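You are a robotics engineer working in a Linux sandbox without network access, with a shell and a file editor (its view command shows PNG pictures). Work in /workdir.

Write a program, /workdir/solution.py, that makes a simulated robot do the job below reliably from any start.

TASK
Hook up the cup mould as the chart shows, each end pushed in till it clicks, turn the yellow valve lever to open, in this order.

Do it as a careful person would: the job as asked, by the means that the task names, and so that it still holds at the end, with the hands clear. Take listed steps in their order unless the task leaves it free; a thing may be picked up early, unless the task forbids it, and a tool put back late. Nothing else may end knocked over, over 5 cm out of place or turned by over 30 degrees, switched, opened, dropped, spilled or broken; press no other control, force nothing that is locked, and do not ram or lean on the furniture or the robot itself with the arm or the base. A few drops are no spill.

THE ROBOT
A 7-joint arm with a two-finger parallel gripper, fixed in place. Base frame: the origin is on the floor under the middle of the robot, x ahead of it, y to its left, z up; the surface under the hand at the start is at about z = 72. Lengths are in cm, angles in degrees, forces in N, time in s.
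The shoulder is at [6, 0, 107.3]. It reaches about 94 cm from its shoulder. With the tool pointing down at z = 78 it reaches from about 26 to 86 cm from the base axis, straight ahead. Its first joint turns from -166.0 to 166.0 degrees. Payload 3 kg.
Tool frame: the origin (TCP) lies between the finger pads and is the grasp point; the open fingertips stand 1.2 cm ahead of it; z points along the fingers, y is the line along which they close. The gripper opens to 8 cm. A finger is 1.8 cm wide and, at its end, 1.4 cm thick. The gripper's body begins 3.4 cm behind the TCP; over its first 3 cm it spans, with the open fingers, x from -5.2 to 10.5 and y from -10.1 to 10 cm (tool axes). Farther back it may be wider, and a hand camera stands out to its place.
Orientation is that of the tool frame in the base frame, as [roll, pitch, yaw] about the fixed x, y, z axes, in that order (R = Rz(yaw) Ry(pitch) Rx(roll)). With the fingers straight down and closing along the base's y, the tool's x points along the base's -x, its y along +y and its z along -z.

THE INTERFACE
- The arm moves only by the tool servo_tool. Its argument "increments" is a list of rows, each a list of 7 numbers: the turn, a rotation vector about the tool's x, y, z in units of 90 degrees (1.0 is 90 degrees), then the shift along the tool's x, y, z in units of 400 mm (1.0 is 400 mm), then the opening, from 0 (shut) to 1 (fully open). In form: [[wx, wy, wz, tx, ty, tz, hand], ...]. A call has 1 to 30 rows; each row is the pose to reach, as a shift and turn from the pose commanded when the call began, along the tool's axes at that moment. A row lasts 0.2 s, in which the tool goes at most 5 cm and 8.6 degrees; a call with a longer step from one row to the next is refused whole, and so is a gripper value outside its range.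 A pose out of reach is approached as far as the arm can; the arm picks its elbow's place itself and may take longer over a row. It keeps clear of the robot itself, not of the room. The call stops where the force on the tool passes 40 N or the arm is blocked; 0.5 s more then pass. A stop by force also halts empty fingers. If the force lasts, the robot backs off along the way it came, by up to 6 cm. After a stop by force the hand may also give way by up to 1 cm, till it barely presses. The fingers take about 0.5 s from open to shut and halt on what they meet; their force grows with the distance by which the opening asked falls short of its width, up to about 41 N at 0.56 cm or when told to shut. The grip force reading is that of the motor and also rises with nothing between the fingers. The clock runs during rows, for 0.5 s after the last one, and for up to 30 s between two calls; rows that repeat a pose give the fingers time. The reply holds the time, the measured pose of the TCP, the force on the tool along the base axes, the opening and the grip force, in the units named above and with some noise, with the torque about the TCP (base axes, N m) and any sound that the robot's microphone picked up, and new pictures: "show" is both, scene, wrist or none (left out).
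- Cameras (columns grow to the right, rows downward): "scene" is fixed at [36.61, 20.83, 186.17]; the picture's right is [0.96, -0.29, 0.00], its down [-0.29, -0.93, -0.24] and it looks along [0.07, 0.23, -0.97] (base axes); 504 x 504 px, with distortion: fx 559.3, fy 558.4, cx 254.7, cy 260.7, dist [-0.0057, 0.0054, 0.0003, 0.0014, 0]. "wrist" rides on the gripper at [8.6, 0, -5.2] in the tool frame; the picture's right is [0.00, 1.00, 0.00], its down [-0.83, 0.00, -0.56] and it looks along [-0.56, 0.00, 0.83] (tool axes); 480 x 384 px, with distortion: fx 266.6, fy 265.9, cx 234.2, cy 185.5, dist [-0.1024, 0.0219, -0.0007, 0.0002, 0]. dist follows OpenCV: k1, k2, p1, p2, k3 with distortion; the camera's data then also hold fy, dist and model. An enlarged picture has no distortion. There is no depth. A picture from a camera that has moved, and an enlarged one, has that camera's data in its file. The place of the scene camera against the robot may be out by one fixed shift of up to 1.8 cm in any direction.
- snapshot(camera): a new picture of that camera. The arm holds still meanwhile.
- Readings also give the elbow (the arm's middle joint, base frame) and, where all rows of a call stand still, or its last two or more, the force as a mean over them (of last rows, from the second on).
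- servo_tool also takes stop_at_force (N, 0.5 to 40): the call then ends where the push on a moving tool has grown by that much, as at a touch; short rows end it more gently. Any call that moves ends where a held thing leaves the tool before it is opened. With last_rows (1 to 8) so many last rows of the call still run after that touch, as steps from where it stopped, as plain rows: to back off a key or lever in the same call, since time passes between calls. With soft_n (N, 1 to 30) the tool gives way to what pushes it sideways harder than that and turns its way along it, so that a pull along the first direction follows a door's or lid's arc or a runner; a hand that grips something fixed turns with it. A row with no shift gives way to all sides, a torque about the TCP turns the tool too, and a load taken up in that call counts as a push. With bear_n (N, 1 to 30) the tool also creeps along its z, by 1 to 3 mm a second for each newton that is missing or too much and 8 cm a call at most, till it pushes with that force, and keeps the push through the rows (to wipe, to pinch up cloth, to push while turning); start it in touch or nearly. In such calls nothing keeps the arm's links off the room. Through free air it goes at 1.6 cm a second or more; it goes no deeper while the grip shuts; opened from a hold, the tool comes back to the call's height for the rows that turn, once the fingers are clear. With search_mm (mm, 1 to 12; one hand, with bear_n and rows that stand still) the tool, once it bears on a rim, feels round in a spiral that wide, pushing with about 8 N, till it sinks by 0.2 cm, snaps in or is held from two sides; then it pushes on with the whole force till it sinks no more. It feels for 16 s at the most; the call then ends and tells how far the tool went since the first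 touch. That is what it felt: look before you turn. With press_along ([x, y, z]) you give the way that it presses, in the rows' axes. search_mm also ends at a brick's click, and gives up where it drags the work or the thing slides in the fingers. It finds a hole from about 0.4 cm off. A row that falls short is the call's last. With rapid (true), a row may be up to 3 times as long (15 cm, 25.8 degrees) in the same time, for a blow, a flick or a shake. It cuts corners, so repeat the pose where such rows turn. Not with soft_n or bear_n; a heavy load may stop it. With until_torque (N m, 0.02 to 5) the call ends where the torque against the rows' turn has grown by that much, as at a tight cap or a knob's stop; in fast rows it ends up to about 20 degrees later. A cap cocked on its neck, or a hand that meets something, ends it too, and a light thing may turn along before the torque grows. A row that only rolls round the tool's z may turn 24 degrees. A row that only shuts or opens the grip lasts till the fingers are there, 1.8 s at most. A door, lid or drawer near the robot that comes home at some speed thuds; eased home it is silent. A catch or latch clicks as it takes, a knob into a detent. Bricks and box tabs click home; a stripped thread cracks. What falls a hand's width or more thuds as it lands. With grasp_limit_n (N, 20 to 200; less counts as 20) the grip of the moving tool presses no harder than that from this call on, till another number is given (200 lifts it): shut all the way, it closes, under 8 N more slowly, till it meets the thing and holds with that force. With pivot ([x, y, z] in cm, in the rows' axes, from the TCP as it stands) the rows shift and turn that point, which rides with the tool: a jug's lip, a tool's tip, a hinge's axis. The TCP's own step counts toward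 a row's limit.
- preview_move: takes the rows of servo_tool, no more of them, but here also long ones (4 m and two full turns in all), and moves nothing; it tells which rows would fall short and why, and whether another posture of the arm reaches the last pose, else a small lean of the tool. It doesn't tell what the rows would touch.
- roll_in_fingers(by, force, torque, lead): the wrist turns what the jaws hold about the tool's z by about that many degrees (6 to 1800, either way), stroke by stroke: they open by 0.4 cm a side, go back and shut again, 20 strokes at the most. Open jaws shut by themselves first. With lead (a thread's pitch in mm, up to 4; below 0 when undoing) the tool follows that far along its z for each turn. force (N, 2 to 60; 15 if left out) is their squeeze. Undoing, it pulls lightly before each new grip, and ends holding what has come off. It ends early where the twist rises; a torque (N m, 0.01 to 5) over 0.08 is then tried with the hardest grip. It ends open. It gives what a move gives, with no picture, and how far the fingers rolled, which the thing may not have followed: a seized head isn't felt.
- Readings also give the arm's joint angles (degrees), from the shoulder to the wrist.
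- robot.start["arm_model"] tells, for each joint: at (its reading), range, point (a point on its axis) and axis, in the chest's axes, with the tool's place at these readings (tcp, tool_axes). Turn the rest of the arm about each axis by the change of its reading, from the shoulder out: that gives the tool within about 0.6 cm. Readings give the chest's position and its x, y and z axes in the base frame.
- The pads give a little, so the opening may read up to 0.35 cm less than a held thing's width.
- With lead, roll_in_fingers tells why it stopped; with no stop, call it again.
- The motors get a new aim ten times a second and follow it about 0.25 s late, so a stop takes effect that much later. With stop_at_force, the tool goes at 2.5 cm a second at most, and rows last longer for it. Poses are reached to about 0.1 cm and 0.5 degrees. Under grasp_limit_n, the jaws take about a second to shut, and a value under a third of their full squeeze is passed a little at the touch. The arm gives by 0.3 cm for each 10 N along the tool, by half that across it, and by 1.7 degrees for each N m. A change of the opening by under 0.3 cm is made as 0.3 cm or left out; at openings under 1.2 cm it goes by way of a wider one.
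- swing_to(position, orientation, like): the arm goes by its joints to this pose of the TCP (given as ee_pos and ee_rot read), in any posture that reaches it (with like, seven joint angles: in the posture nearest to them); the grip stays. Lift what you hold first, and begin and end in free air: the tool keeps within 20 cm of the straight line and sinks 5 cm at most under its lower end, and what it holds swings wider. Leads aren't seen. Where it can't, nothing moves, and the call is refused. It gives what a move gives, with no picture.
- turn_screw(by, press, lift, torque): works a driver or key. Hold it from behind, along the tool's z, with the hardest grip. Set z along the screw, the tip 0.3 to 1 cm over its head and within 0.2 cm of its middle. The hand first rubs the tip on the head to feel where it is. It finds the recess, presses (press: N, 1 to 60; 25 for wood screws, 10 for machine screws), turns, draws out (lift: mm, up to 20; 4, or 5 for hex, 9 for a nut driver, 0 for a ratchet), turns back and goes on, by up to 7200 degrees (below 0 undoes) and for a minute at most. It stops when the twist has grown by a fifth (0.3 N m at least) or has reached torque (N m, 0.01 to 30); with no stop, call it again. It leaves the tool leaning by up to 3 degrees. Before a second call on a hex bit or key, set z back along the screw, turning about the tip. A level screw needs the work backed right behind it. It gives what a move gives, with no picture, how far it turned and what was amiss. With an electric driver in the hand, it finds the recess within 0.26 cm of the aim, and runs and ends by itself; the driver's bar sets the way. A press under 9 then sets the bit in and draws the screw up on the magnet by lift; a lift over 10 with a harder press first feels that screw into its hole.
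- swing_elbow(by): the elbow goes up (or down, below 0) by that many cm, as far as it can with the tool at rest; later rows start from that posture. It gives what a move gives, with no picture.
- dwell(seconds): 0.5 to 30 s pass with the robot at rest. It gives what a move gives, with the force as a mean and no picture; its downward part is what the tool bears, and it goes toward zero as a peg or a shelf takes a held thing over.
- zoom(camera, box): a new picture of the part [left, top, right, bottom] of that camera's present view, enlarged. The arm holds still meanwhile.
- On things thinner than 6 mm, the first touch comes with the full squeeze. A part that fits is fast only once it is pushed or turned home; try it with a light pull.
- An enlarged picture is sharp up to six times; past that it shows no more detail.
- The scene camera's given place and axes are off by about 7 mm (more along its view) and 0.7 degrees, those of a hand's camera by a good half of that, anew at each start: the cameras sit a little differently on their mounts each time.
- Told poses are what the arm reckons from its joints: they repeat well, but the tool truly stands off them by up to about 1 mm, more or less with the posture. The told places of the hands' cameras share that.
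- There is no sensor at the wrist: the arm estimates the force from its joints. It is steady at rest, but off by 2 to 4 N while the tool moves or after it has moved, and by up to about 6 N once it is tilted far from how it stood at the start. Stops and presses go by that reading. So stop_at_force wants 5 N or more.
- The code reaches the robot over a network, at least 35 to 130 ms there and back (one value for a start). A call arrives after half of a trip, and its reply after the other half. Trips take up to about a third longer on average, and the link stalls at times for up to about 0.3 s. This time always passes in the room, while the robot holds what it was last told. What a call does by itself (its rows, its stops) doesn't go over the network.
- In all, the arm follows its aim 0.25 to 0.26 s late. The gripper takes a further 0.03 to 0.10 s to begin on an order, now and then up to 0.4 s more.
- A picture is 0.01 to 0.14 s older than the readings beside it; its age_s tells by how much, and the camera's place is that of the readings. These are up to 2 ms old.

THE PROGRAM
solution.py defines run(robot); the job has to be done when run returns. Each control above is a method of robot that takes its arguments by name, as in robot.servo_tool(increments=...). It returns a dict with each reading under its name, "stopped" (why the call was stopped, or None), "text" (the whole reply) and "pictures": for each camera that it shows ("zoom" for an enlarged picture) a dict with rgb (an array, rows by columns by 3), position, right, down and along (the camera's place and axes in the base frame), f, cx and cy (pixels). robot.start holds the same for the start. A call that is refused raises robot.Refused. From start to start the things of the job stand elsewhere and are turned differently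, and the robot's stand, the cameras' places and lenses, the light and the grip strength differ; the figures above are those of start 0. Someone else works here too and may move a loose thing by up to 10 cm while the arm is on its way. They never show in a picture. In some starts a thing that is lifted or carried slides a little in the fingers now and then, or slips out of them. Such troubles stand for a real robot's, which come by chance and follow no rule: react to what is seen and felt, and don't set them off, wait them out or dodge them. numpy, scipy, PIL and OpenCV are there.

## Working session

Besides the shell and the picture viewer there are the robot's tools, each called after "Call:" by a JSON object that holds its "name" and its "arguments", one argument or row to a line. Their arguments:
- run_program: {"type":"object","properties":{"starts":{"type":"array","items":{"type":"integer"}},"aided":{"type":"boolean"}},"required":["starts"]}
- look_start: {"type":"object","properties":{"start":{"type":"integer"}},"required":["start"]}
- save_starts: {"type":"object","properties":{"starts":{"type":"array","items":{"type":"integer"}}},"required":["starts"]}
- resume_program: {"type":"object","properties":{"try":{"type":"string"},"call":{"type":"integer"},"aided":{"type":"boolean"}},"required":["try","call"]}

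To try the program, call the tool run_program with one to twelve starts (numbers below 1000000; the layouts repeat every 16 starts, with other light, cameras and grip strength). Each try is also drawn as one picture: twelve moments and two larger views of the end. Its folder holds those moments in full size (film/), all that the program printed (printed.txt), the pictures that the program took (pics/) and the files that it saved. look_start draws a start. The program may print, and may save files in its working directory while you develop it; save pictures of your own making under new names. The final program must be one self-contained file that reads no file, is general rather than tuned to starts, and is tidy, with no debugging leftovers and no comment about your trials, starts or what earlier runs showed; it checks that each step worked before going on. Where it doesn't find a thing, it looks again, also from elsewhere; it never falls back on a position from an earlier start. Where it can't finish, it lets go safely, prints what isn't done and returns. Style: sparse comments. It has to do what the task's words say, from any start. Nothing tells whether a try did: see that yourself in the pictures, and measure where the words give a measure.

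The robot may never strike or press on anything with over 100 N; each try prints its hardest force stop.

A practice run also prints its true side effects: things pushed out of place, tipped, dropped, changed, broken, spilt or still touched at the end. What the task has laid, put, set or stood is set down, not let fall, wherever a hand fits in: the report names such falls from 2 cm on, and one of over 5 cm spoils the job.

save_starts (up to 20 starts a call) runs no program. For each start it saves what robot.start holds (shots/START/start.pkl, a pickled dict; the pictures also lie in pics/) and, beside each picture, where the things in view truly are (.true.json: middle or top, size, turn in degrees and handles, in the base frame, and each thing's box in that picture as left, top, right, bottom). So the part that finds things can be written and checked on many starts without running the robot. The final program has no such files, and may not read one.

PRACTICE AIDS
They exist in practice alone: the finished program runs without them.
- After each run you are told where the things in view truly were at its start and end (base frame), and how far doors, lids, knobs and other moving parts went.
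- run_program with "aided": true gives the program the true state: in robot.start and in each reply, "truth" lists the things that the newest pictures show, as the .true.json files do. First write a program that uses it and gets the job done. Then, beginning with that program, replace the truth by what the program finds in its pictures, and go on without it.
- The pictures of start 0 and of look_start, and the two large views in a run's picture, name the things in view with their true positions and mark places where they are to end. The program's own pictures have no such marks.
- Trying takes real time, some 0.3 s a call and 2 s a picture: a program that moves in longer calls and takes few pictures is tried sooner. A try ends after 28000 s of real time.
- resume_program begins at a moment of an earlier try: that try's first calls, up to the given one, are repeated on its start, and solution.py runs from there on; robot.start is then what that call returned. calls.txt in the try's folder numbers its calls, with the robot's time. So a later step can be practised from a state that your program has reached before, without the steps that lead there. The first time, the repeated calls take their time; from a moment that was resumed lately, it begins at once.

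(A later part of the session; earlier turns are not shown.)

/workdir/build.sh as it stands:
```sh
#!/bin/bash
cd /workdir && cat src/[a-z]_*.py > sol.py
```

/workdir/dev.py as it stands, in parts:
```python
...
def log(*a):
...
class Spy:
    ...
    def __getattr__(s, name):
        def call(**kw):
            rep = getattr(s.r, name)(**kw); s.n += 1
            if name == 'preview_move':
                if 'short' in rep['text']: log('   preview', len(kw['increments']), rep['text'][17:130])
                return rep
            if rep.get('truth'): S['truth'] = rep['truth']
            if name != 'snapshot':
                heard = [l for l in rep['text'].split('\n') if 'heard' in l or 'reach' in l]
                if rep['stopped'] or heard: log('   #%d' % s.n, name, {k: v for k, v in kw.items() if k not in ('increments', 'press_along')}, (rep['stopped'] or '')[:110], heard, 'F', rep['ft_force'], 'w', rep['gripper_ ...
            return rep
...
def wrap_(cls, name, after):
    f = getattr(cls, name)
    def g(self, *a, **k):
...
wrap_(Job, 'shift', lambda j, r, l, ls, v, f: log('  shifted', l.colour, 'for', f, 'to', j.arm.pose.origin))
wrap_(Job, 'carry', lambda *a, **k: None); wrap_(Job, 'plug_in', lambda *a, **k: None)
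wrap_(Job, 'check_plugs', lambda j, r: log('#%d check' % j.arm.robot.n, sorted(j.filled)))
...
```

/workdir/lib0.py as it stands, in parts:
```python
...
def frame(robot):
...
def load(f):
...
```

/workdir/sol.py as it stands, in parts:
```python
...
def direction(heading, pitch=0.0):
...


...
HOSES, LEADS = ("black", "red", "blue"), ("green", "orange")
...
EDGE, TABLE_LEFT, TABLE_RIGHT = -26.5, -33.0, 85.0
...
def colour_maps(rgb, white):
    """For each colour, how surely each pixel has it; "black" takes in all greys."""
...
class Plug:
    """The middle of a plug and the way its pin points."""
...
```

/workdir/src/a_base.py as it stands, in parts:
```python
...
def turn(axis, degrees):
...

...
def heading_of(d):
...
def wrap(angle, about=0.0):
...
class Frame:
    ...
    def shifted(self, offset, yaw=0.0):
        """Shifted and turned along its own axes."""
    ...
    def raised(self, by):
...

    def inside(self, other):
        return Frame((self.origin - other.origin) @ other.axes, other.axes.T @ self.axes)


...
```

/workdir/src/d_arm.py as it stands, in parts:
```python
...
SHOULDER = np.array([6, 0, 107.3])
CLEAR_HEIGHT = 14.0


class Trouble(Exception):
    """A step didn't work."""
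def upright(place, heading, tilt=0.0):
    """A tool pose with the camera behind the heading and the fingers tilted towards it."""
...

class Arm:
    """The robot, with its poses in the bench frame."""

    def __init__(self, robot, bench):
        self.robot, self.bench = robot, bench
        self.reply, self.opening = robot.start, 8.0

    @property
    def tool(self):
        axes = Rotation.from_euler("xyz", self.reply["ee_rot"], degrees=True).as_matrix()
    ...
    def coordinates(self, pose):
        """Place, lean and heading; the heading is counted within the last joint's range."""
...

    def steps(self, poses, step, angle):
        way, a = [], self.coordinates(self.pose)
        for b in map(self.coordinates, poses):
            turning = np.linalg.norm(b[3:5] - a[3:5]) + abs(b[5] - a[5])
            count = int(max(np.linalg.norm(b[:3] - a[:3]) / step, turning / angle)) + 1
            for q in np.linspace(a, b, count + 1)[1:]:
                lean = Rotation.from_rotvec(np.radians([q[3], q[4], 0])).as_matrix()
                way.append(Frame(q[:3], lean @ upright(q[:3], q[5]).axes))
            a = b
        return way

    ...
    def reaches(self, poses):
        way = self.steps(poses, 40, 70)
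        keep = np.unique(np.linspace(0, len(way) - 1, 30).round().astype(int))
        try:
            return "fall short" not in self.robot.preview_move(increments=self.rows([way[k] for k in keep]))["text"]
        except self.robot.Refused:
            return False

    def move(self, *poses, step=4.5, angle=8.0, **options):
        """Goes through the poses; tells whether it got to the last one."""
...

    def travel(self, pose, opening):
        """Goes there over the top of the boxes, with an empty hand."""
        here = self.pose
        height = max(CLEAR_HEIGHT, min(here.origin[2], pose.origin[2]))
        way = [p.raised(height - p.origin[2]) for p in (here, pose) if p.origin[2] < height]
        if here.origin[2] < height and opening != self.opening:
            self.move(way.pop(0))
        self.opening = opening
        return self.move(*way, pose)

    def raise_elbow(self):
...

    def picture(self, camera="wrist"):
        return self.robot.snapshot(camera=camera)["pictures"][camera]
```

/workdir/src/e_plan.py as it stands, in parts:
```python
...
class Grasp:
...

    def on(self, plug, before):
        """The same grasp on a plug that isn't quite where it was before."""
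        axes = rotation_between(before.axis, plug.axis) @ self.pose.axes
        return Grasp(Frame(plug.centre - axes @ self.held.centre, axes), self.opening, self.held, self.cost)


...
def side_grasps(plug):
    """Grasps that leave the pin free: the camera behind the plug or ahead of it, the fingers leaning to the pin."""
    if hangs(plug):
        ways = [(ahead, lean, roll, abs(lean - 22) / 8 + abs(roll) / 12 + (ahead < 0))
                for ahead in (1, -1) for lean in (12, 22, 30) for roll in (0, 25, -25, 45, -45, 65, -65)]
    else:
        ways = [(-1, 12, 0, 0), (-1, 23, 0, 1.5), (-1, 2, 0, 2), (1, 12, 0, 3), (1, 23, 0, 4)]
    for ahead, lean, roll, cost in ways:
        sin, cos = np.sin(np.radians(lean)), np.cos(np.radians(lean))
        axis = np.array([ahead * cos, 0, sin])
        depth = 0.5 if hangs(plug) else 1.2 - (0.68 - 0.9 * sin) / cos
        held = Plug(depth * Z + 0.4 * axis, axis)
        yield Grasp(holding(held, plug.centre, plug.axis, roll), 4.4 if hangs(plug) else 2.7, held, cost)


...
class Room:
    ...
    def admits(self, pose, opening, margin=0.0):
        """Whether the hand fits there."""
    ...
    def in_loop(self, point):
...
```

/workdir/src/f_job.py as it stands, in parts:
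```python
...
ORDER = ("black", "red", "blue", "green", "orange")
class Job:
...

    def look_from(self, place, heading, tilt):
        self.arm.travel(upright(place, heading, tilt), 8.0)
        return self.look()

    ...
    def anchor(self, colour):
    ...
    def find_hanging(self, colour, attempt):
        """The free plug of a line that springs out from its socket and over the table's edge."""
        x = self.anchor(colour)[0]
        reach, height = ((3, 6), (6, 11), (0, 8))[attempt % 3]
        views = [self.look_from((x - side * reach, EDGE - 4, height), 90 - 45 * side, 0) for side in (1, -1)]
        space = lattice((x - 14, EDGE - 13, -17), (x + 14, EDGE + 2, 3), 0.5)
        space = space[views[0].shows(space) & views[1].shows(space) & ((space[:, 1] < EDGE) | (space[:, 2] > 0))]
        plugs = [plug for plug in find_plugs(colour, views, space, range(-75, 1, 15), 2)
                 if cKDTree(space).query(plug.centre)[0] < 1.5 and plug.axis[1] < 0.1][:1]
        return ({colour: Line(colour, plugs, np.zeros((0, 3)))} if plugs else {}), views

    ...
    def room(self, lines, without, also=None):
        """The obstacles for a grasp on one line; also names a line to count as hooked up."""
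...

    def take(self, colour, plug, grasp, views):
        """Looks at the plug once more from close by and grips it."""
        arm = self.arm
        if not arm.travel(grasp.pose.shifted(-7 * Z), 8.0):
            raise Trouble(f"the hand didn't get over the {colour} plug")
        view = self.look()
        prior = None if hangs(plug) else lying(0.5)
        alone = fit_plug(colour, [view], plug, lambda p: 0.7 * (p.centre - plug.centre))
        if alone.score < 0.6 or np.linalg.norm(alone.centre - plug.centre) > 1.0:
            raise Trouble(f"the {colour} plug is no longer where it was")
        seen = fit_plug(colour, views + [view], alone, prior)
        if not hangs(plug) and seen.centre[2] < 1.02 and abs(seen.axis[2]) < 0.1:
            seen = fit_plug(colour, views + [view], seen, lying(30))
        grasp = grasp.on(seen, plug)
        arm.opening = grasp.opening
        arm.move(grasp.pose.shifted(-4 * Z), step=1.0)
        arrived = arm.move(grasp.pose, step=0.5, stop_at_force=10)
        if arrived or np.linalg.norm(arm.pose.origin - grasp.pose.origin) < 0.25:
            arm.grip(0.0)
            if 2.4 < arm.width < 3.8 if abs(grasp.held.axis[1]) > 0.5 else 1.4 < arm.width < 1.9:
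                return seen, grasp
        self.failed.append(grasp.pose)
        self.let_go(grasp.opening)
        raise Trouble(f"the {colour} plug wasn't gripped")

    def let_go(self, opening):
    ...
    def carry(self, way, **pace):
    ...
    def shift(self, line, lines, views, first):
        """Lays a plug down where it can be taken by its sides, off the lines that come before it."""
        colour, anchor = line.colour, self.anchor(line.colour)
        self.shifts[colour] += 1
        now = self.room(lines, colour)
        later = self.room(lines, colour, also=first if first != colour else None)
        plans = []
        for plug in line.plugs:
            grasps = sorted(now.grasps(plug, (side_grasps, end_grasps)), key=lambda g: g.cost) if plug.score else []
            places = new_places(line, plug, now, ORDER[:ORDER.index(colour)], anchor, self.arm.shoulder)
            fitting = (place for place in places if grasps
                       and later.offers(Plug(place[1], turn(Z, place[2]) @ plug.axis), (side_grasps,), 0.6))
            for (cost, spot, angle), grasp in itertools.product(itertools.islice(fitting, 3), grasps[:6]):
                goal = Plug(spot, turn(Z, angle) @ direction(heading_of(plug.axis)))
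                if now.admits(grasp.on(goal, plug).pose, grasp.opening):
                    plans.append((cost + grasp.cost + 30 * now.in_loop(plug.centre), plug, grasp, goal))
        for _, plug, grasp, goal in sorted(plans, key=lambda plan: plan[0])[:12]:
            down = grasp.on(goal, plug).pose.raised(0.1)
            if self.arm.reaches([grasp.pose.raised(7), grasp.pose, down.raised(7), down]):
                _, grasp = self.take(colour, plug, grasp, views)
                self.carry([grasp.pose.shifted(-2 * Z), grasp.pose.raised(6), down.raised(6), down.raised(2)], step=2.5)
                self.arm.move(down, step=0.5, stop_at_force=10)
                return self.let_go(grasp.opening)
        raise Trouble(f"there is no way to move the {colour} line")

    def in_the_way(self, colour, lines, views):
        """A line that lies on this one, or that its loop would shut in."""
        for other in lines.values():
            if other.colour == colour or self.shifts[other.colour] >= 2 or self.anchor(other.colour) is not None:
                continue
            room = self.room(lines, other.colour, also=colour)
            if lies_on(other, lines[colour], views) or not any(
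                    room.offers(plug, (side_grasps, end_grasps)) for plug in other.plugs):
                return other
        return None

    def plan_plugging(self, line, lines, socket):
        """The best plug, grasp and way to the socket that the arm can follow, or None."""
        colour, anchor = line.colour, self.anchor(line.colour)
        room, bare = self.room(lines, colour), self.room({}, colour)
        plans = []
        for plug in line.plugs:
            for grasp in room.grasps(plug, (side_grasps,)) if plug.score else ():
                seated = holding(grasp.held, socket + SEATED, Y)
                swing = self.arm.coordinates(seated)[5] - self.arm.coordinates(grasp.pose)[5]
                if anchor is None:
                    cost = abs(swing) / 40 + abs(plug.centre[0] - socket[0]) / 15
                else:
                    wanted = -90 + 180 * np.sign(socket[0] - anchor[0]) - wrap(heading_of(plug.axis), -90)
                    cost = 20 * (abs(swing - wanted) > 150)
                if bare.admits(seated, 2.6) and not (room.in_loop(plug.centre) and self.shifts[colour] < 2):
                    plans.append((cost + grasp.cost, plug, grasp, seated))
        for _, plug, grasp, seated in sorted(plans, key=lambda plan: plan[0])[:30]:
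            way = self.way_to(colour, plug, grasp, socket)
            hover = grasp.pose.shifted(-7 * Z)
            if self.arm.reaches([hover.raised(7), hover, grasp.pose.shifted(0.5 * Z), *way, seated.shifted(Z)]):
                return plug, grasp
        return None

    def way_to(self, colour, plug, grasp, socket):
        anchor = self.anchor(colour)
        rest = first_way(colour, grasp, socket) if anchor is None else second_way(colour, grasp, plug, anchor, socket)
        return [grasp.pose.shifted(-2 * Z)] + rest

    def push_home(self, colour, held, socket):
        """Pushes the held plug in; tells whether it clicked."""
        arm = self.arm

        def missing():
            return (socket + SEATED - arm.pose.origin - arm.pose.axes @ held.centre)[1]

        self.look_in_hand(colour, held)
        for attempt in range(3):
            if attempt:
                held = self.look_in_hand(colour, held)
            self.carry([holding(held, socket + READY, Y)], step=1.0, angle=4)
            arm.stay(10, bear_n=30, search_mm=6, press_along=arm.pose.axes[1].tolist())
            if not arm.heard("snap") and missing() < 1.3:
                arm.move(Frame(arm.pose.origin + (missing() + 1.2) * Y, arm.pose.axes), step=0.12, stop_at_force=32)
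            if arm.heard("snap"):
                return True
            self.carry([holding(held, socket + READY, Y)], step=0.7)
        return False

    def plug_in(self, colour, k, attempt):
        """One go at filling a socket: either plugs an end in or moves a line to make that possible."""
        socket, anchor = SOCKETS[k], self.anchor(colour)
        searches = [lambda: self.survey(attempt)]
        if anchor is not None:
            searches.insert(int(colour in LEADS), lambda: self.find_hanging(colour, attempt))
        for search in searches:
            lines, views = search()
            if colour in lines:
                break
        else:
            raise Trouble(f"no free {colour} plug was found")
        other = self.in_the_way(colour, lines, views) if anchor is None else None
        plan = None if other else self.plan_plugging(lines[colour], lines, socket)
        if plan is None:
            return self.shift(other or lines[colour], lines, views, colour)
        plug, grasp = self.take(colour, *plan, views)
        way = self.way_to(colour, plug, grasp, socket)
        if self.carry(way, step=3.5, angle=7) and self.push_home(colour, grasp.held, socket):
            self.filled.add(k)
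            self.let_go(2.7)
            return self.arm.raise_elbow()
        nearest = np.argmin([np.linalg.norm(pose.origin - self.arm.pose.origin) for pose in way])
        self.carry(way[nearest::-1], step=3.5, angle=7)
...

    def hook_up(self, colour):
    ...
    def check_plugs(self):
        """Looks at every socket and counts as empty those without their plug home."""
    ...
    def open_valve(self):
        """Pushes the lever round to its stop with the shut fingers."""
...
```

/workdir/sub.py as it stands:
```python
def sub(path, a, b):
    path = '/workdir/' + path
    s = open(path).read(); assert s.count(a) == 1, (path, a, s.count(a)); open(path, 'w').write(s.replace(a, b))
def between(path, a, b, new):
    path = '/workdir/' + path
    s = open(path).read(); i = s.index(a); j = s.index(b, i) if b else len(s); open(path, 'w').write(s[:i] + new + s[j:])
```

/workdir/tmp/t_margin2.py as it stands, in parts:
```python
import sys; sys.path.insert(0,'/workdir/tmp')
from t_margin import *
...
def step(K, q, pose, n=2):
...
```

```bash
cd /workdir && python - <<'EOF'
from sub import *
sub('src/a_base.py', '''    def inside(self, other):''', '''    def outside(self, other):
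        return Frame(other.origin + other.axes @ self.origin, other.axes @ self.axes)

    def inside(self, other):''')
sub('src/d_arm.py', '''class Arm:
''', '''class Joints:
    """The arm's kinematics, in the base frame."""

    def __init__(self, start):
        model, chest = start["arm_model"], start["chest position"]
        self.at, self.range = np.array(model["at"]), np.array(model["range"])
        self.points, self.axes = np.add(model["point"], chest), np.array(model["axis"])
        self.tool = Frame(np.add(model["tcp"], chest), np.transpose(model["tool_axes"]))

    def approach(self, angles, pose):
        """The angles after the least motion towards a pose, and how far off that was."""
        link, points, axes = Frame(np.zeros(3), np.eye(3)), [], []
        turns = Rotation.from_rotvec(self.axes * (angles - self.at)[:, None], degrees=True).as_matrix()
        for point, axis, rotation in zip(self.points, self.axes, turns):
            points.append(link.origin + link.axes @ point)
            axes.append(link.axes @ axis)
            link = Frame(point - rotation @ point, rotation).outside(link)
        tool = self.tool.outside(link)
        error = np.r_[(pose.origin - tool.origin) / 100, Rotation.from_matrix(pose.axes @ tool.axes.T).as_rotvec()]
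        jacobian = np.vstack([np.cross(axes, tool.origin - points).T / 100, np.transpose(axes)])
        change = np.degrees(jacobian.T @ np.linalg.solve(jacobian @ jacobian.T + 1e-4 * np.eye(6), error))
        return angles + change / max(abs(change).max() / 25, 1), 100 * np.linalg.norm(error)

    def follow(self, angles, poses):
        """The angles at the last pose, and how many degrees the joints stay off their ends on the way."""
        margin = np.inf
        for pose in poses:
            for _ in range(8):
                angles, miss = self.approach(angles, pose)
                if miss < 1.0:
                    break
            margin = min(margin, np.min([angles - self.range[:, 0], self.range[:, 1] - angles]) - 5 * max(miss - 1, 0))
        return angles, margin


class Arm:
''')
sub('src/d_arm.py', '''self.robot, self.bench = robot, bench''', '''self.robot, self.bench, self.joints = robot, bench, Joints(robot.start)''')
sub('src/d_arm.py', '''    def steps(self, poses, step, angle):
        way, a = [], self.coordinates(self.pose)''', '''    def steps(self, poses, step, angle, start=None):
        way, a = [], self.coordinates(start or self.pose)''')
sub('src/d_arm.py', "self.steps(poses, 40, 70)", "self.steps(poses, 12, 22)")
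between('src/d_arm.py', '    def travel(', '    def picture(', '''    def neutral(self, place):
        """An easy pose high over a place."""
        place = np.array([place[0], max(place[1], -22), 22])
        return upright(place, heading_of(place - self.shoulder))

    def posture(self, pose, swivel=0):
        """Joint angles for a pose, with the elbow up but for the swivel."""
        top = self.neutral(pose.origin)
        bearing = heading_of(top.outside(self.bench).origin - SHOULDER)
        way = [top] + self.steps([pose], 9, 16, top)
        return self.joints.follow(np.array([bearing - swivel, 15, swivel, 130, 0, 35, 0]),
                                  [step.outside(self.bench) for step in way])[0]

    def rate(self, poses):
        """The joints' margin along a way, and the posture to begin it in."""
        way = [step.outside(self.bench) for step in self.steps(poses, 9, 16, poses[0])]
        rated = []
        for swivel in (0, 30, -30):
            angles = self.posture(poses[0], swivel)
            rated.append((self.joints.follow(angles, way)[1], angles))
            if rated[-1][0] > COMFORT:
                break
        return max(rated, key=lambda pair: pair[0])

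    def swing(self, pose, angles):
        goal = pose.outside(self.bench)
        try:
            self.reply = self.robot.swing_to(
                position=goal.origin.tolist(), like=np.clip(angles, *self.joints.range.T).tolist(),
                orientation=Rotation.from_matrix(goal.axes).as_euler("xyz", degrees=True).tolist())
        except self.robot.Refused:
            self.move(pose)

    def travel(self, pose, opening):
        """Goes there over the top of the boxes, with an empty hand, first untwisting the arm if need be."""
        if self.pose.origin[2] < CLEAR_HEIGHT:
            x, y, _ = self.pose.origin
            self.move(Frame(np.array([x, max(y, -24), CLEAR_HEIGHT]), self.pose.axes))
        self.opening = opening
        if abs(self.reply["joint angles"][2]) > 50 or abs(self.reply["joint angles"][4]) > 80:
            rest = self.neutral([self.pose.origin[0], -20])
            self.move(Frame(rest.origin, self.pose.axes))
            self.swing(rest, self.posture(rest))
        return self.move(pose.raised(max(CLEAR_HEIGHT - pose.origin[2], 0)), pose)

    def enter(self, pose, angles):
        self.travel(self.neutral(pose.origin), 8.0)
        self.swing(pose, angles)

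''')
sub('src/d_arm.py', "CLEAR_HEIGHT = 14.0", "CLEAR_HEIGHT = 14.0\nCOMFORT = 18.0")

sub('src/e_plan.py', '''    def on(self, plug, before):''', '''    def approach(self):
        """A pose high up, one that overlooks the plug, and the grasp."""
        hover = self.pose.shifted(-6.5 * Z)
        return [Frame(np.array([hover.origin[0], max(hover.origin[1], -22), 19]), hover.axes), hover, self.pose]

    def on(self, plug, before):''')
sub('src/e_plan.py', '''abs(lean - 22) / 8 + abs(roll) / 12 + (ahead < 0))
                for ahead in (1, -1) for lean in (12, 22, 30) for roll in (0, 25, -25, 45, -45, 65, -65)]''',
'''abs(lean - 22) / 8 + abs(roll) / 15)
                for ahead in (1, -1) for lean in (12, 22, 30, 36) for roll in range(-60, 61, 15)]''')

between('src/f_job.py', '        reach, height = ', '        space = lattice', '''        reach, height = ((3, 8), (7, 12), (0, 10))[attempt % 3]
        stations = [upright((x - side * reach, EDGE - 2, height), 90 - 65 * side) for side in (1, -1)]
        views = [self.look_from(Frame(pose.origin, turn(X, -18) @ pose.axes)) for pose in stations]
''')
sub('src/f_job.py', '''    def look_from(self, place, heading, tilt):
        self.arm.travel(upright(place, heading, tilt), 8.0)''', '''    def look_from(self, pose):
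        self.arm.travel(pose, 8.0)''')
import re
s = open('src/f_job.py').read()
s = re.sub(r'self\.look_from\((\([^()]*\), 90, -?\d+)\)', r'self.look_from(upright(\1))', s)
open('src/f_job.py', 'w').write(s)
sub('src/f_job.py', '''        if not arm.travel(grasp.pose.shifted(-7 * Z), 8.0):
''', '''        if not arm.move(grasp.approach()[1], step=3):
            self.failed.append(grasp.pose)
''')
sub('src/f_job.py', '''    def take(self, colour''', '''    def choose(self, plans):
        """Of plans (cost, way, ...), the best that the arm can follow; the arm goes to where its way begins."""
        rated = []
        for plan in sorted(plans, key=lambda plan: plan[0])[:40]:
            if sum(cost < plan[0] for cost, *_ in rated) < 3:
                margin, angles = self.arm.rate(plan[1])
                rated += [(plan[0] + max(COMFORT - margin, 0) / 2, angles, plan)] * (margin > -25)
        for _, angles, plan in sorted(rated, key=lambda entry: entry[0])[:8]:
            self.arm.enter(plan[1][0], angles)
            if self.arm.reaches(plan[1][1:]):
                return plan
        return None

    def take(self, colour''')
between('src/f_job.py', '''                if now.admits(grasp.on(goal''', '    def in_the_way', '''                down = grasp.on(goal, plug).pose.raised(0.1)
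                if now.admits(down, grasp.opening):
                    way = grasp.approach() + [grasp.pose.raised(6), down.raised(6), down]
                    plans.append((cost + grasp.cost + 30 * now.in_loop(plug.centre), way, plug, grasp))
        plan = self.choose(plans)
        if plan is None:
            raise Trouble(f"there is no way to move the {colour} line")
        _, (*_, down), plug, grasp = plan
        _, grasp = self.take(colour, plug, grasp, views)
        self.carry([grasp.pose.shifted(-2 * Z), grasp.pose.raised(6), down.raised(6), down.raised(2)], step=2.5)
        self.arm.move(down, step=0.5, stop_at_force=10)
        self.let_go(grasp.opening)

''')
between('src/f_job.py', '''                if anchor is None:
                    cost = abs(swing)''', '    def way_to', '''                if anchor is None:
                    cost = abs(swing) / 40 + abs(plug.centre[0] - socket[0]) / 15
                else:
                    wanted = -90 + 180 * np.sign(socket[0] - anchor[0]) - wrap(heading_of(plug.axis), -90)
                    cost = 0 if abs(swing - wanted) < 150 else np.inf
                if cost < np.inf and bare.admits(seated, 2.6) and not (room.in_loop(plug.centre) and self.shifts[colour] < 2):
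                    way = grasp.approach() + self.way_to(colour, plug, grasp, socket) + [seated.shifted(Z)]
                    plans.append((cost + grasp.cost, way, plug, grasp))
        return self.choose(plans)

''')
sub('src/f_job.py', "self.take(colour, *plan, views)", "self.take(colour, *plan[2:], views)")
sub('src/f_job.py', '''            self.let_go(2.7)
            return self.arm.raise_elbow()
''', '''            return self.let_go(2.7)
''')
sub('dev.py', "            if rep.get('truth')", "            if name != 'snapshot': open('q.txt', 'a').write('%d %s %s\\n' % (s.n, name, np.round(rep['joint angles']).astype(int).tolist()))\n            if rep.get('truth')")
sub('dev.py', "wrap_(Job, 'carry'", """wrap_(Job, 'choose', lambda j, r, p: log('  chose', 'of', len(p), r and 'cost %.1f margin %.0f' % (r[0], j.arm.rate(r[1])[0]), 'q', np.round(j.arm.reply['joint angles']).astype(int).tolist()))
wrap_(Job, 'carry'""")
EOF
./build.sh; grep -n "look_from" src/f_job.py | cut -c1-150; cat > solution.py <<'EOF'
import sys; sys.path.insert(0,'/workdir')
from dev import run
EOF
python -c "import dev"
```

```text
26:    def look_from(self, pose):
65:        others = (self.look_from(upright((x, y, 30), 90, 38)) for x, y in ((26, -14), (22, -20), (30, -18)))
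81:        views = [self.look_from(upright((x + shift, -18, 26), 90, -10)) for x in stations]
101:        views = [self.look_from(Frame(pose.origin, turn(X, -18) @ pose.axes)) for pose in stations]
300:        views = [self.look_from(upright((x, -7, 16), 90, -5)) for x in (46, 33, 20, 7)]
312:        views = [self.look_from(upright((x, -8, 20), 90, 5)) for x in (6, -2)]
```

Call:
{"name": "run_program", "arguments": {
  "starts": [8,3,2],
  "aided": true
}}

```text
start 8: the program crashed; ended at 24 s after 16 calls; force stops 0; side effects: none; picture: runs/023_start8/film.png
truly, at the start (base frame, cm): red hose middle [30.6, 47.3, 72.9]; red coupling middle [24.2, 62.8, 72.8], turned 89.0 degrees; red coupling middle [35.2, 31.1, 72.9], turned -76.0 degrees; blue hose middle [33.6, 42.1, 72.5]; blue coupling middle [20.5, 51.8, 72.8], turned -79.0 degrees; blue coupling middle [47.1, 33.0, 72.8], turned -135.0 degrees; black hose middle [37.3, 32.6, 73.4]; black coupling middle [24.4, 35.6, 72.9], turned -102.0 degrees; black coupling middle [49.6, 27.8, 72.9], turned -113.0 degrees; green lead middle [52.9, 14.9, 72.5]; green plug middle [44.1, 26.1, 72.8], turned -26.0 degrees; green plug middle [61.4, 3.5, 72.8], turned -54.0 degrees; orange lead middle [62.8, 4.8, 72.4]; orange plug middle [49.4, 15.7, 72.8], turned 41.0 degrees; orange plug middle [76.2, -6.1, 72.8], turned 75.0 degrees; yellow valve lever middle [37.3, 54.7, 82.1], turned to 0.0 degrees (shut 0.0, open 90.0)
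truly, at the end (base frame, cm): red hose middle [30.6, 47.3, 72.9]; red coupling middle [24.2, 62.8, 72.8], turned 89.0 degrees; red coupling middle [35.2, 31.1, 72.9], turned -76.0 degrees; blue hose middle [33.6, 42.1, 72.5]; blue coupling middle [20.5, 51.8, 72.8], turned -79.0 degrees; blue coupling middle [47.1, 33.0, 72.8], turned -135.0 degrees; black hose middle [37.3, 32.6, 73.4]; black coupling middle [24.4, 35.6, 72.9], turned -102.0 degrees; black coupling middle [49.6, 27.8, 72.9], turned -113.0 degrees; green lead middle [52.9, 14.9, 72.5]; green plug middle [44.1, 26.1, 72.8], turned -26.0 degrees; green plug middle [61.4, 3.5, 72.8], turned -54.0 degrees; orange lead middle [62.8, 4.8, 72.4]; orange plug middle [49.4, 15.7, 72.8], turned 41.0 degrees; orange plug middle [76.2, -6.1, 72.8], turned 75.0 degrees; yellow valve lever middle [37.3, 54.7, 82.1], turned to 0.0 degrees (shut 0.0, open 90.0)
truly, parts that move: yellow valve lever turns from 0 (shut) to 90 (open) degrees: 0 at the start, 0 to 0 on the way, 0 at the end
Traceback (most recent call last):
  File "/workdir/dev.py", line 79, in run
    sol.run(Spy(robot))
    ~~~~~~~^^^^^^^^^^^^
  File "/workdir/sol.py", line 1127, in run
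    job.hook_up(colour)
    ~~~~~~~~~~~^^^^^^^^
  File "/workdir/sol.py", line 1071, in hook_up
    self.plug_in(colour, k, attempt)
    ~~~~~~~~~~~~^^^^^^^^^^^^^^^^^^^^
  File "/workdir/dev.py", line 38, in g
    try: r = f(self, *a, **k)
             ~^^^^^^^^^^^^^^^
  File "/workdir/sol.py", line 1051, in plug_in
    plan = None if other else self.plan_plugging(lines[colour], lines, socket)
                              ~~~~~~~~~~~~~~~~~~^^^^^^^^^^^^^^^^^^^^^^^^^^^^^^
  File "/workdir/sol.py", line 1011, in plan_plugging
    return self.choose(plans)
           ~~~~~~~~~~~^^^^^^^
  File "/workdir/dev.py", line 38, in g
    try: r = f(self, *a, **k)
             ~^^^^^^^^^^^^^^^
  File "/workdir/sol.py", line 912, in choose
    rated += [(plan[0] + max(COMFORT - margin, 0) / 2, angles, plan)] * (margin > -25)
             ~~~~~~~~~~~~~~~~~~~~~~~~~~~~~~~~~~~~~~~~~~~~~~~~~~~~~~~~~^~~~~~~~~~~~~~~~
TypeError: can't multiply sequence by non-int of type 'numpy.bool'

start 3: the program crashed; ended at 25 s after 17 calls; force stops 0; side effects: none; picture: runs/023_start3/film.png
truly, at the start (base frame, cm): red hose middle [25.3, 49.8, 72.5]; red coupling middle [15.3, 63.3, 72.8], turned -164.0 degrees; red coupling middle [36.1, 36.9, 72.8], turned -137.0 degrees; blue hose middle [17.2, 47.6, 72.5]; blue coupling middle [5.4, 58.7, 72.8], turned -154.0 degrees; blue coupling middle [29.1, 36.4, 72.8], turned -89.0 degrees; black hose middle [38.9, 41.7, 72.6]; black coupling middle [32.4, 53.2, 72.8], turned -128.0 degrees; black coupling middle [45.5, 30.1, 72.8], turned 110.0 degrees; green lead middle [49.6, 30.3, 72.5]; green plug middle [40.6, 41.3, 72.8], turned 18.0 degrees; green plug middle [58.7, 19.4, 72.8], turned 60.0 degrees; orange lead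 middle [49.6, 20.8, 72.4]; orange plug middle [34.1, 28.5, 72.8], turned 60.0 degrees; orange plug middle [65.0, 13.0, 72.8], turned 70.0 degrees; yellow valve lever middle [30.3, 61.8, 82.1], turned to 0.0 degrees (shut 0.0, open 90.0)
truly, at the end (base frame, cm): red hose middle [25.3, 49.8, 72.5]; red coupling middle [15.3, 63.3, 72.8], turned -164.0 degrees; red coupling middle [36.1, 36.9, 72.8], turned -137.0 degrees; blue hose middle [17.2, 47.6, 72.5]; blue coupling middle [5.4, 58.7, 72.8], turned -154.0 degrees; blue coupling middle [29.1, 36.4, 72.8], turned -89.0 degrees; black hose middle [38.9, 41.7, 72.6]; black coupling middle [32.4, 53.2, 72.8], turned -128.0 degrees; black coupling middle [45.5, 30.1, 72.8], turned 110.0 degrees; green lead middle [49.6, 30.3, 72.5]; green plug middle [40.6, 41.3, 72.8], turned 18.0 degrees; green plug middle [58.7, 19.4, 72.8], turned 60.0 degrees; orange lead middle [49.6, 20.8, 72.4]; orange plug middle [34.1, 28.5, 72.8], turned 60.0 degrees; orange plug middle [65.0, 13.0, 72.8], turned 70.0 degrees; yellow valve lever middle [30.3, 61.8, 82.1], turned to 0.0 degrees (shut 0.0, open 90.0)
truly, parts that move: yellow valve lever turns from 0 (shut) to 90 (open) degrees: 0 at the start, 0 to 0 on the way, 0 at the end
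Traceback (most recent call last):
  File "/workdir/dev.py", line 79, in run
    sol.run(Spy(robot))
    ~~~~~~~^^^^^^^^^^^^
  File "/workdir/sol.py", line 1127, in run
    job.hook_up(colour)
    ~~~~~~~~~~~^^^^^^^^
  File "/workdir/sol.py", line 1071, in hook_up
    self.plug_in(colour, k, attempt)
    ~~~~~~~~~~~~^^^^^^^^^^^^^^^^^^^^
  File "/workdir/dev.py", line 38, in g
    try: r = f(self, *a, **k)
             ~^^^^^^^^^^^^^^^
  File "/workdir/sol.py", line 1053, in plug_in
    return self.shift(other or lines[colour], lines, views, colour)
           ~~~~~~~~~~^^^^^^^^^^^^^^^^^^^^^^^^^^^^^^^^^^^^^^^^^^^^^^
  File "/workdir/dev.py", line 38, in g
    try: r = f(self, *a, **k)
             ~^^^^^^^^^^^^^^^
  File "/workdir/sol.py", line 974, in shift
    plan = self.choose(plans)
  File "/workdir/dev.py", line 38, in g
    try: r = f(self, *a, **k)
             ~^^^^^^^^^^^^^^^
  File "/workdir/sol.py", line 912, in choose
    rated += [(plan[0] + max(COMFORT - margin, 0) / 2, angles, plan)] * (margin > -25)
             ~~~~~~~~~~~~~~~~~~~~~~~~~~~~~~~~~~~~~~~~~~~~~~~~~~~~~~~~~^~~~~~~~~~~~~~~~
TypeError: can't multiply sequence by non-int of type 'numpy.bool'

start 2: the program crashed; ended at 26 s after 17 calls; force stops 0; side effects: none; picture: runs/023_start2/film.png
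truly, at the start (base frame, cm): red hose middle [20.8, 54.6, 72.5]; red coupling middle [9.1, 66.6, 72.8], turned 106.0 degrees; red coupling middle [32.5, 42.5, 72.8], turned -41.0 degrees; blue hose middle [16.2, 50.4, 72.5]; blue coupling middle [4.3, 61.7, 72.8], turned -155.0 degrees; blue coupling middle [28.0, 39.2, 72.8], turned -89.0 degrees; black hose middle [46.8, 41.8, 72.6]; black coupling middle [36.6, 50.3, 72.8], turned 24.0 degrees; black coupling middle [56.0, 32.3, 72.8], turned 73.0 degrees; green lead middle [49.9, 24.7, 72.6]; green plug middle [36.9, 30.2, 72.8], turned -109.0 degrees; green plug middle [61.7, 16.7, 72.8], turned -128.0 degrees; orange lead middle [53.7, 14.6, 72.4]; orange plug middle [41.6, 26.9, 72.8], turned -125.0 degrees; orange plug middle [65.7, 2.1, 72.8], turned 92.0 degrees; yellow valve lever middle [33.8, 65.3, 82.1], turned to 0.0 degrees (shut 0.0, open 90.0)
truly, at the end (base frame, cm): red hose middle [20.8, 54.6, 72.5]; red coupling middle [9.1, 66.6, 72.8], turned 106.0 degrees; red coupling middle [32.5, 42.5, 72.8], turned -41.0 degrees; blue hose middle [16.2, 50.4, 72.5]; blue coupling middle [4.3, 61.7, 72.8], turned -155.0 degrees; blue coupling middle [28.0, 39.2, 72.8], turned -89.0 degrees; black hose middle [46.8, 41.8, 72.6]; black coupling middle [36.6, 50.3, 72.8], turned 24.0 degrees; green plug middle [36.9, 30.2, 72.8], turned -109.0 degrees; yellow valve lever middle [33.8, 65.3, 82.1], turned to 0.0 degrees (shut 0.0, open 90.0)
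truly, parts that move: yellow valve lever turns from 0 (shut) to 90 (open) degrees: 0 at the start, 0 to 0 on the way, 0 at the end
Traceback (most recent call last):
  File "/workdir/dev.py", line 79, in run
    sol.run(Spy(robot))
    ~~~~~~~^^^^^^^^^^^^
  File "/workdir/sol.py", line 1127, in run
    job.hook_up(colour)
    ~~~~~~~~~~~^^^^^^^^
  File "/workdir/sol.py", line 1071, in hook_up
    self.plug_in(colour, k, attempt)
    ~~~~~~~~~~~~^^^^^^^^^^^^^^^^^^^^
  File "/workdir/dev.py", line 38, in g
    try: r = f(self, *a, **k)
             ~^^^^^^^^^^^^^^^
  File "/workdir/sol.py", line 1053, in plug_in
    return self.shift(other or lines[colour], lines, views, colour)
           ~~~~~~~~~~^^^^^^^^^^^^^^^^^^^^^^^^^^^^^^^^^^^^^^^^^^^^^^
  File "/workdir/dev.py", line 38, in g
    try: r = f(self, *a, **k)
             ~^^^^^^^^^^^^^^^
  File "/workdir/sol.py", line 974, in shift
    plan = self.choose(plans)
  File "/workdir/dev.py", line 38, in g
    try: r = f(self, *a, **k)
             ~^^^^^^^^^^^^^^^
  File "/workdir/sol.py", line 912, in choose
    rated += [(plan[0] + max(COMFORT - margin, 0) / 2, angles, plan)] * (margin > -25)
             ~~~~~~~~~~~~~~~~~~~~~~~~~~~~~~~~~~~~~~~~~~~~~~~~~~~~~~~~~^~~~~~~~~~~~~~~~
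TypeError: can't multiply sequence by non-int of type 'numpy.bool'
```

```bash
cd /workdir && python - <<'EOF'
from sub import *
sub('src/f_job.py', '''                rated += [(plan[0] + max(COMFORT - margin, 0) / 2, angles, plan)] * (margin > -25)
''', '''                if margin > -25:
                    rated.append((plan[0] + max(COMFORT - margin, 0) / 2, angles, plan))
''')
EOF
./build.sh; cat > smoke.py <<'EOF'
"""Runs the job's logic on an ideal mock robot with a saved survey: catches typos and shows plans."""
import sys, pickle, time, os, glob; sys.path.insert(0, '/workdir')
f = os.path.abspath(sys.argv[1]); layout = int(f.split('start')[1].split('/')[0]) % 16
os.chdir('/workdir/tmp'); open('log.txt', 'w')
import dev, sol; from sol import *
(lines, views, white), bench, truth, filled, sockets, _ = pickle.load(open(f, 'rb'))
for v in views: v.maps = colour_maps(v.rgb, white)
class Mock:
    class Refused(Exception): pass
    def __init__(s):
        s.start = pickle.load(open(f'/workdir/shots/{layout}/start.pkl', 'rb')); s.r = dict(s.start); s.J = Joints(s.start); s.w = 1.58
    def put(s, p, q=None):
        q = s.J.follow(np.array(s.r['joint angles'] if q is None else q), [p])[0]
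        s.r = dict(s.r, ee_pos=p.origin, ee_rot=Rotation.from_matrix(p.axes).as_euler('xyz', degrees=True), text='', stopped=None); s.r['joint angles'] = q
    def servo_tool(s, increments, **k):
        assert 1 <= len(increments) <= 30
        here = Frame(np.array(s.r['ee_pos']), Rotation.from_euler('xyz', s.r['ee_rot'], degrees=True).as_matrix()); last = here
        for row in increments:
            p = Frame(np.array(row[3:6]) * 40, Rotation.from_rotvec(np.array(row[:3]) * np.pi / 2).as_matrix()).outside(here)
            d = p.inside(last); assert np.linalg.norm(d.origin) <= 5 and Rotation.from_matrix(d.axes).magnitude() <= np.radians(8.6), d; last = p; s.put(p)
        s.r['gripper_width'] = row[6] * 8 or s.w
        if 'search_mm' in k:
            s.put(last.shifted(2.3 * np.array(k['press_along']))); s.r['text'] = 'heard: snap'
        return s.r
    def swing_to(s, position, orientation, like):
        s.put(Frame(np.array(position), Rotation.from_euler('xyz', orientation, degrees=True).as_matrix()), like); return s.r
    def preview_move(s, increments): return {'text': 'every row is in reach'}
    def snapshot(s, camera): return s.start
    def dwell(s, seconds): return s.r
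m = Mock(); job = Job(dev.Spy(m)); job.arm.bench, job.mount, job.white, job.sockets, job.filled = bench, np.zeros(6), white, sockets, set(filled)
HANG = dict(black=(-29.8, -1.8, -32), red=(-33.3, -8, -58), blue=(-33.1, -6.9, -54))
def find(colour, vs, points, pitches, count=1, prior=None):
    a = job.anchor(colour)
    if len(pitches) > 1:
        return [Plug(np.array([a[0], *HANG[colour][:2]]), direction(-90, HANG[colour][2]), 3)] if colour in HOSES else []
    if a is not None: return [Plug(np.array([a[0] - 20, -23, 0.85]), direction(-160), 3)] if colour in LEADS else []
    return lines[colour].plugs if colour in lines else []
sol.find_plugs = find; sol.fit_plug = lambda c, v, g, p=None: Plug(g.centre, g.axis, 1.0)
sol.trace = lambda c, v, a, b: lines[c].course
_lo = sol.lies_on; sol.lies_on = lambda a, b, v: _lo(a, b, views)
_take = Job.take
def take(self, colour, plug, grasp, *a):
    m.w = 2.7 if abs(grasp.held.axis[1]) > 0.5 else 1.58; return _take(self, colour, plug, grasp, *a)
Job.take = take
_shift = Job.shift
def shift(self, line, *a):
    _shift(self, line, *a); raise SystemExit if len(sys.argv) < 3 else Trouble('shifted')
Job.shift = shift
t = time.time()
try:
    for c in (sys.argv[2].split(',') if len(sys.argv) > 2 else ORDER): job.hook_up(c)
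    job.check_plugs(); Job.lever_angle = lambda s, it=iter([0, 90, 90, 90]): next(it); job.open_valve()
except SystemExit: pass
print('time %.1f' % (time.time() - t))
os.system("grep -e chose -e took -e shifted -e TROUBLE log.txt | sed -E 's/ tool z \\[[^]]*\\]//; s/ +/ /g' | cut -c1-150 | head -${N:-24}")
EOF
python smoke.py runs/021_start8/016_survey.pkl;  python smoke.py runs/021_start8/071_survey.pkl
```

```text
 chose of 36 cost 4.2 margin 49 q [61, 24, 11, 114, 6, 34, -50]
 #14 took red [-12.72 -3.72 0.84] h161 p-0 s1.00 held [-0.98 0. 0.21] w 1.58 q [64, 47, 9, 107, 5, 19, -50]
 shifted red for black to [-22.64 -7.69 5.54]
time 0.3
 chose of 4 cost 3.9 margin 28 q [72, 29, 11, 106, 3, 39, -47]
 #14 took red [-24. -7.63 0.84] h171 p-2 s1.00 held [-0.98 0. 0.21] w 1.58 q [74, 50, 9, 99, 1, 24, -47]
 chose of 26 cost 3.0 margin 9 q [94, -12, -44, 160, 91, 31, -111]
 #36 took red [ 5. -33.3 -8. ] h-90 p-58 s1.00 held [0.93 0. 0.37] w 1.58 q [90, 49, -22, 155, 144, 75, -148]
 chose of 0 None q [-4, 14, 10, 113, -10, 62, -34]
 chose of 21 cost 0.1 margin 31 q [79, 6, -4, 142, -19, 19, 41]
 #58 took blue [ -7.54 -14.08 0.85] h-173 p-1 s1.00 held [0. 1. 0.] w 2.7 q [85, 35, -13, 134, -29, -1, 52]
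 shifted blue for blue to [ -7.52 -15.92 6.44]
time 2.8
```

Call:
{"name": "run_program", "arguments": {
  "starts": [8,3,2],
  "aided": true
}}

```text
start 8: the program ran to its end; ended at 1907 s after 1037 calls; force stops 0; side effects: none; picture: runs/024_start8/film.png
truly, at the start (base frame, cm): red hose middle [30.6, 47.3, 72.9]; red coupling middle [24.2, 62.8, 72.8], turned 89.0 degrees; red coupling middle [35.2, 31.1, 72.9], turned -76.0 degrees; blue hose middle [33.6, 42.1, 72.5]; blue coupling middle [20.5, 51.8, 72.8], turned -79.0 degrees; blue coupling middle [47.1, 33.0, 72.8], turned -135.0 degrees; black hose middle [37.3, 32.6, 73.4]; black coupling middle [24.4, 35.6, 72.9], turned -102.0 degrees; black coupling middle [49.6, 27.8, 72.9], turned -113.0 degrees; green lead middle [52.9, 14.9, 72.5]; green plug middle [44.1, 26.1, 72.8], turned -26.0 degrees; green plug middle [61.4, 3.5, 72.8], turned -54.0 degrees; orange lead middle [62.8, 4.8, 72.4]; orange plug middle [49.4, 15.7, 72.8], turned 41.0 degrees; orange plug middle [76.2, -6.1, 72.8], turned 75.0 degrees; yellow valve lever middle [37.3, 54.7, 82.1], turned to 0.0 degrees (shut 0.0, open 90.0)
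truly, at the end (base frame, cm): red hose middle [24.8, 38.2, 74.0]; red coupling middle [36.0, 49.4, 78.0], turned 91.0 degrees; red coupling middle [15.8, 29.3, 63.9], turned -136.0 degrees; blue hose middle [31.7, 42.2, 77.6]; blue coupling middle [31.7, 53.7, 78.0], turned -169.0 degrees; blue coupling middle [43.0, 42.4, 78.0], turned 134.0 degrees; black hose middle [44.3, 30.9, 77.9]; black coupling middle [46.2, 39.2, 78.0], turned 134.0 degrees; black coupling middle [52.6, 32.8, 78.0], turned -45.0 degrees; green lead middle [57.5, 17.1, 77.0]; green plug middle [59.3, 26.1, 78.0], turned 138.0 degrees; green plug middle [66.3, 19.0, 78.0], turned -26.0 degrees; orange lead middle [57.9, 16.5, 77.2]; orange plug middle [56.1, 29.3, 78.0], turned 135.0 degrees; orange plug middle [70.6, 14.8, 78.0], turned -44.0 degrees; yellow valve lever middle [37.3, 54.7, 82.1], turned to 0.0 degrees (shut 0.0, open 90.0)
truly, parts that move: yellow valve lever turns from 0 (shut) to 90 (open) degrees: 0 at the start, 0 to 0 on the way, 0 at the end
again: there is no way to move the red line
again: there is no way to move the red line
again: there is no way to move the red line
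again: there is no way to move the red line
again: there is no way to move the red line
again: there is no way to move the red line
again: there is no way to move the red line
again: there is no way to move the red line
again: there is no way to move the red line
again: there is no way to move the red line
again: there is no way to move the red line
again: there is no way to move the red line
again: there is no way to move the red line
again: there is no way to move the red line
again: there is no way to move the red line
again: there is no way to move the red line
again: there is no way to move the red line
again: there is no way to move the red line
not hooked up: red
the valve isn't open

start 3: the program ran to its end; ended at 1639 s after 879 calls; force stops 0; side effects: none; picture: runs/024_start3/film.png
truly, at the start (base frame, cm): red hose middle [25.3, 49.8, 72.5]; red coupling middle [15.3, 63.3, 72.8], turned -164.0 degrees; red coupling middle [36.1, 36.9, 72.8], turned -137.0 degrees; blue hose middle [17.2, 47.6, 72.5]; blue coupling middle [5.4, 58.7, 72.8], turned -154.0 degrees; blue coupling middle [29.1, 36.4, 72.8], turned -89.0 degrees; black hose middle [38.9, 41.7, 72.6]; black coupling middle [32.4, 53.2, 72.8], turned -128.0 degrees; black coupling middle [45.5, 30.1, 72.8], turned 110.0 degrees; green lead middle [49.6, 30.3, 72.5]; green plug middle [40.6, 41.3, 72.8], turned 18.0 degrees; green plug middle [58.7, 19.4, 72.8], turned 60.0 degrees; orange lead middle [49.6, 20.8, 72.4]; orange plug middle [34.1, 28.5, 72.8], turned 60.0 degrees; orange plug middle [65.0, 13.0, 72.8], turned 70.0 degrees; yellow valve lever middle [30.3, 61.8, 82.1], turned to 0.0 degrees (shut 0.0, open 90.0)
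truly, at the end (base frame, cm): red hose middle [17.7, 45.2, 74.0]; red coupling middle [28.9, 56.5, 78.0], turned 83.0 degrees; red coupling middle [8.9, 36.3, 63.9], turned -135.0 degrees; blue hose middle [24.7, 49.3, 77.0]; blue coupling middle [24.7, 60.7, 78.0], turned 135.0 degrees; blue coupling middle [36.0, 49.4, 78.0], turned -46.0 degrees; black hose middle [37.2, 38.0, 77.4]; black coupling middle [45.5, 39.9, 77.9], turned -147.0 degrees; black coupling middle [39.1, 46.3, 78.0], turned -100.0 degrees; green lead middle [50.5, 24.2, 77.1]; green plug middle [52.2, 33.2, 78.0], turned 173.0 degrees; green plug middle [59.3, 26.1, 78.0], turned -50.0 degrees; orange lead middle [50.9, 23.6, 76.8]; orange plug middle [63.6, 21.9, 78.0], turned -19.0 degrees; orange plug middle [49.1, 36.4, 78.0], turned 136.0 degrees; yellow valve lever middle [30.3, 61.8, 82.1], turned to 0.0 degrees (shut 0.0, open 90.0)
truly, parts that move: yellow valve lever turns from 0 (shut) to 90 (open) degrees: 0 at the start, 0 to 0 on the way, 0 at the end
again: the green plug wasn't gripped
again: there is no way to move the green line
again: there is no way to move the red line
again: there is no way to move the red line
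again: there is no way to move the red line
again: there is no way to move the red line
again: there is no way to move the red line
again: there is no way to move the red line
again: there is no way to move the red line
again: there is no way to move the red line
again: there is no way to move the red line
not hooked up: red
the valve isn't open

start 2: the program ran to its end; ended at 528 s after 275 calls; force stops 0; side effects: none; picture: runs/024_start2/film.png
truly, at the start (base frame, cm): red hose middle [20.8, 54.6, 72.5]; red coupling middle [9.1, 66.6, 72.8], turned 106.0 degrees; red coupling middle [32.5, 42.5, 72.8], turned -41.0 degrees; blue hose middle [16.2, 50.4, 72.5]; blue coupling middle [4.3, 61.7, 72.8], turned -155.0 degrees; blue coupling middle [28.0, 39.2, 72.8], turned -89.0 degrees; black hose middle [46.8, 41.8, 72.6]; black coupling middle [36.6, 50.3, 72.8], turned 24.0 degrees; black coupling middle [56.0, 32.3, 72.8], turned 73.0 degrees; green lead middle [49.9, 24.7, 72.6]; green plug middle [36.9, 30.2, 72.8], turned -109.0 degrees; green plug middle [61.7, 16.7, 72.8], turned -128.0 degrees; orange lead middle [53.7, 14.6, 72.4]; orange plug middle [41.6, 26.9, 72.8], turned -125.0 degrees; orange plug middle [65.7, 2.1, 72.8], turned 92.0 degrees; yellow valve lever middle [33.8, 65.3, 82.1], turned to 0.0 degrees (shut 0.0, open 90.0)
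truly, at the end (base frame, cm): red hose middle [33.6, 47.8, 77.5]; red coupling middle [32.5, 60.0, 78.0], turned 145.0 degrees; red coupling middle [45.9, 46.6, 78.0], turned -46.0 degrees; blue hose middle [28.1, 52.8, 77.7]; blue coupling middle [28.2, 64.3, 78.0], turned -48.0 degrees; blue coupling middle [39.5, 53.0, 78.0], turned -45.0 degrees; black hose middle [40.7, 41.5, 77.2]; black coupling middle [42.7, 49.8, 78.0], turned 163.0 degrees; green lead middle [53.9, 27.7, 77.1]; orange lead middle [54.4, 27.1, 77.2]; orange plug middle [67.1, 25.4, 78.0], turned -16.0 degrees; yellow valve lever middle [33.8, 68.5, 82.1], turned to 90.0 degrees (shut 0.0, open 90.0)
truly, parts that move: yellow valve lever turns from 0 (shut) to 90 (open) degrees: 0 at the start, 0 to 90 on the way, 90 at the end
all hooked up and the valve is open
```

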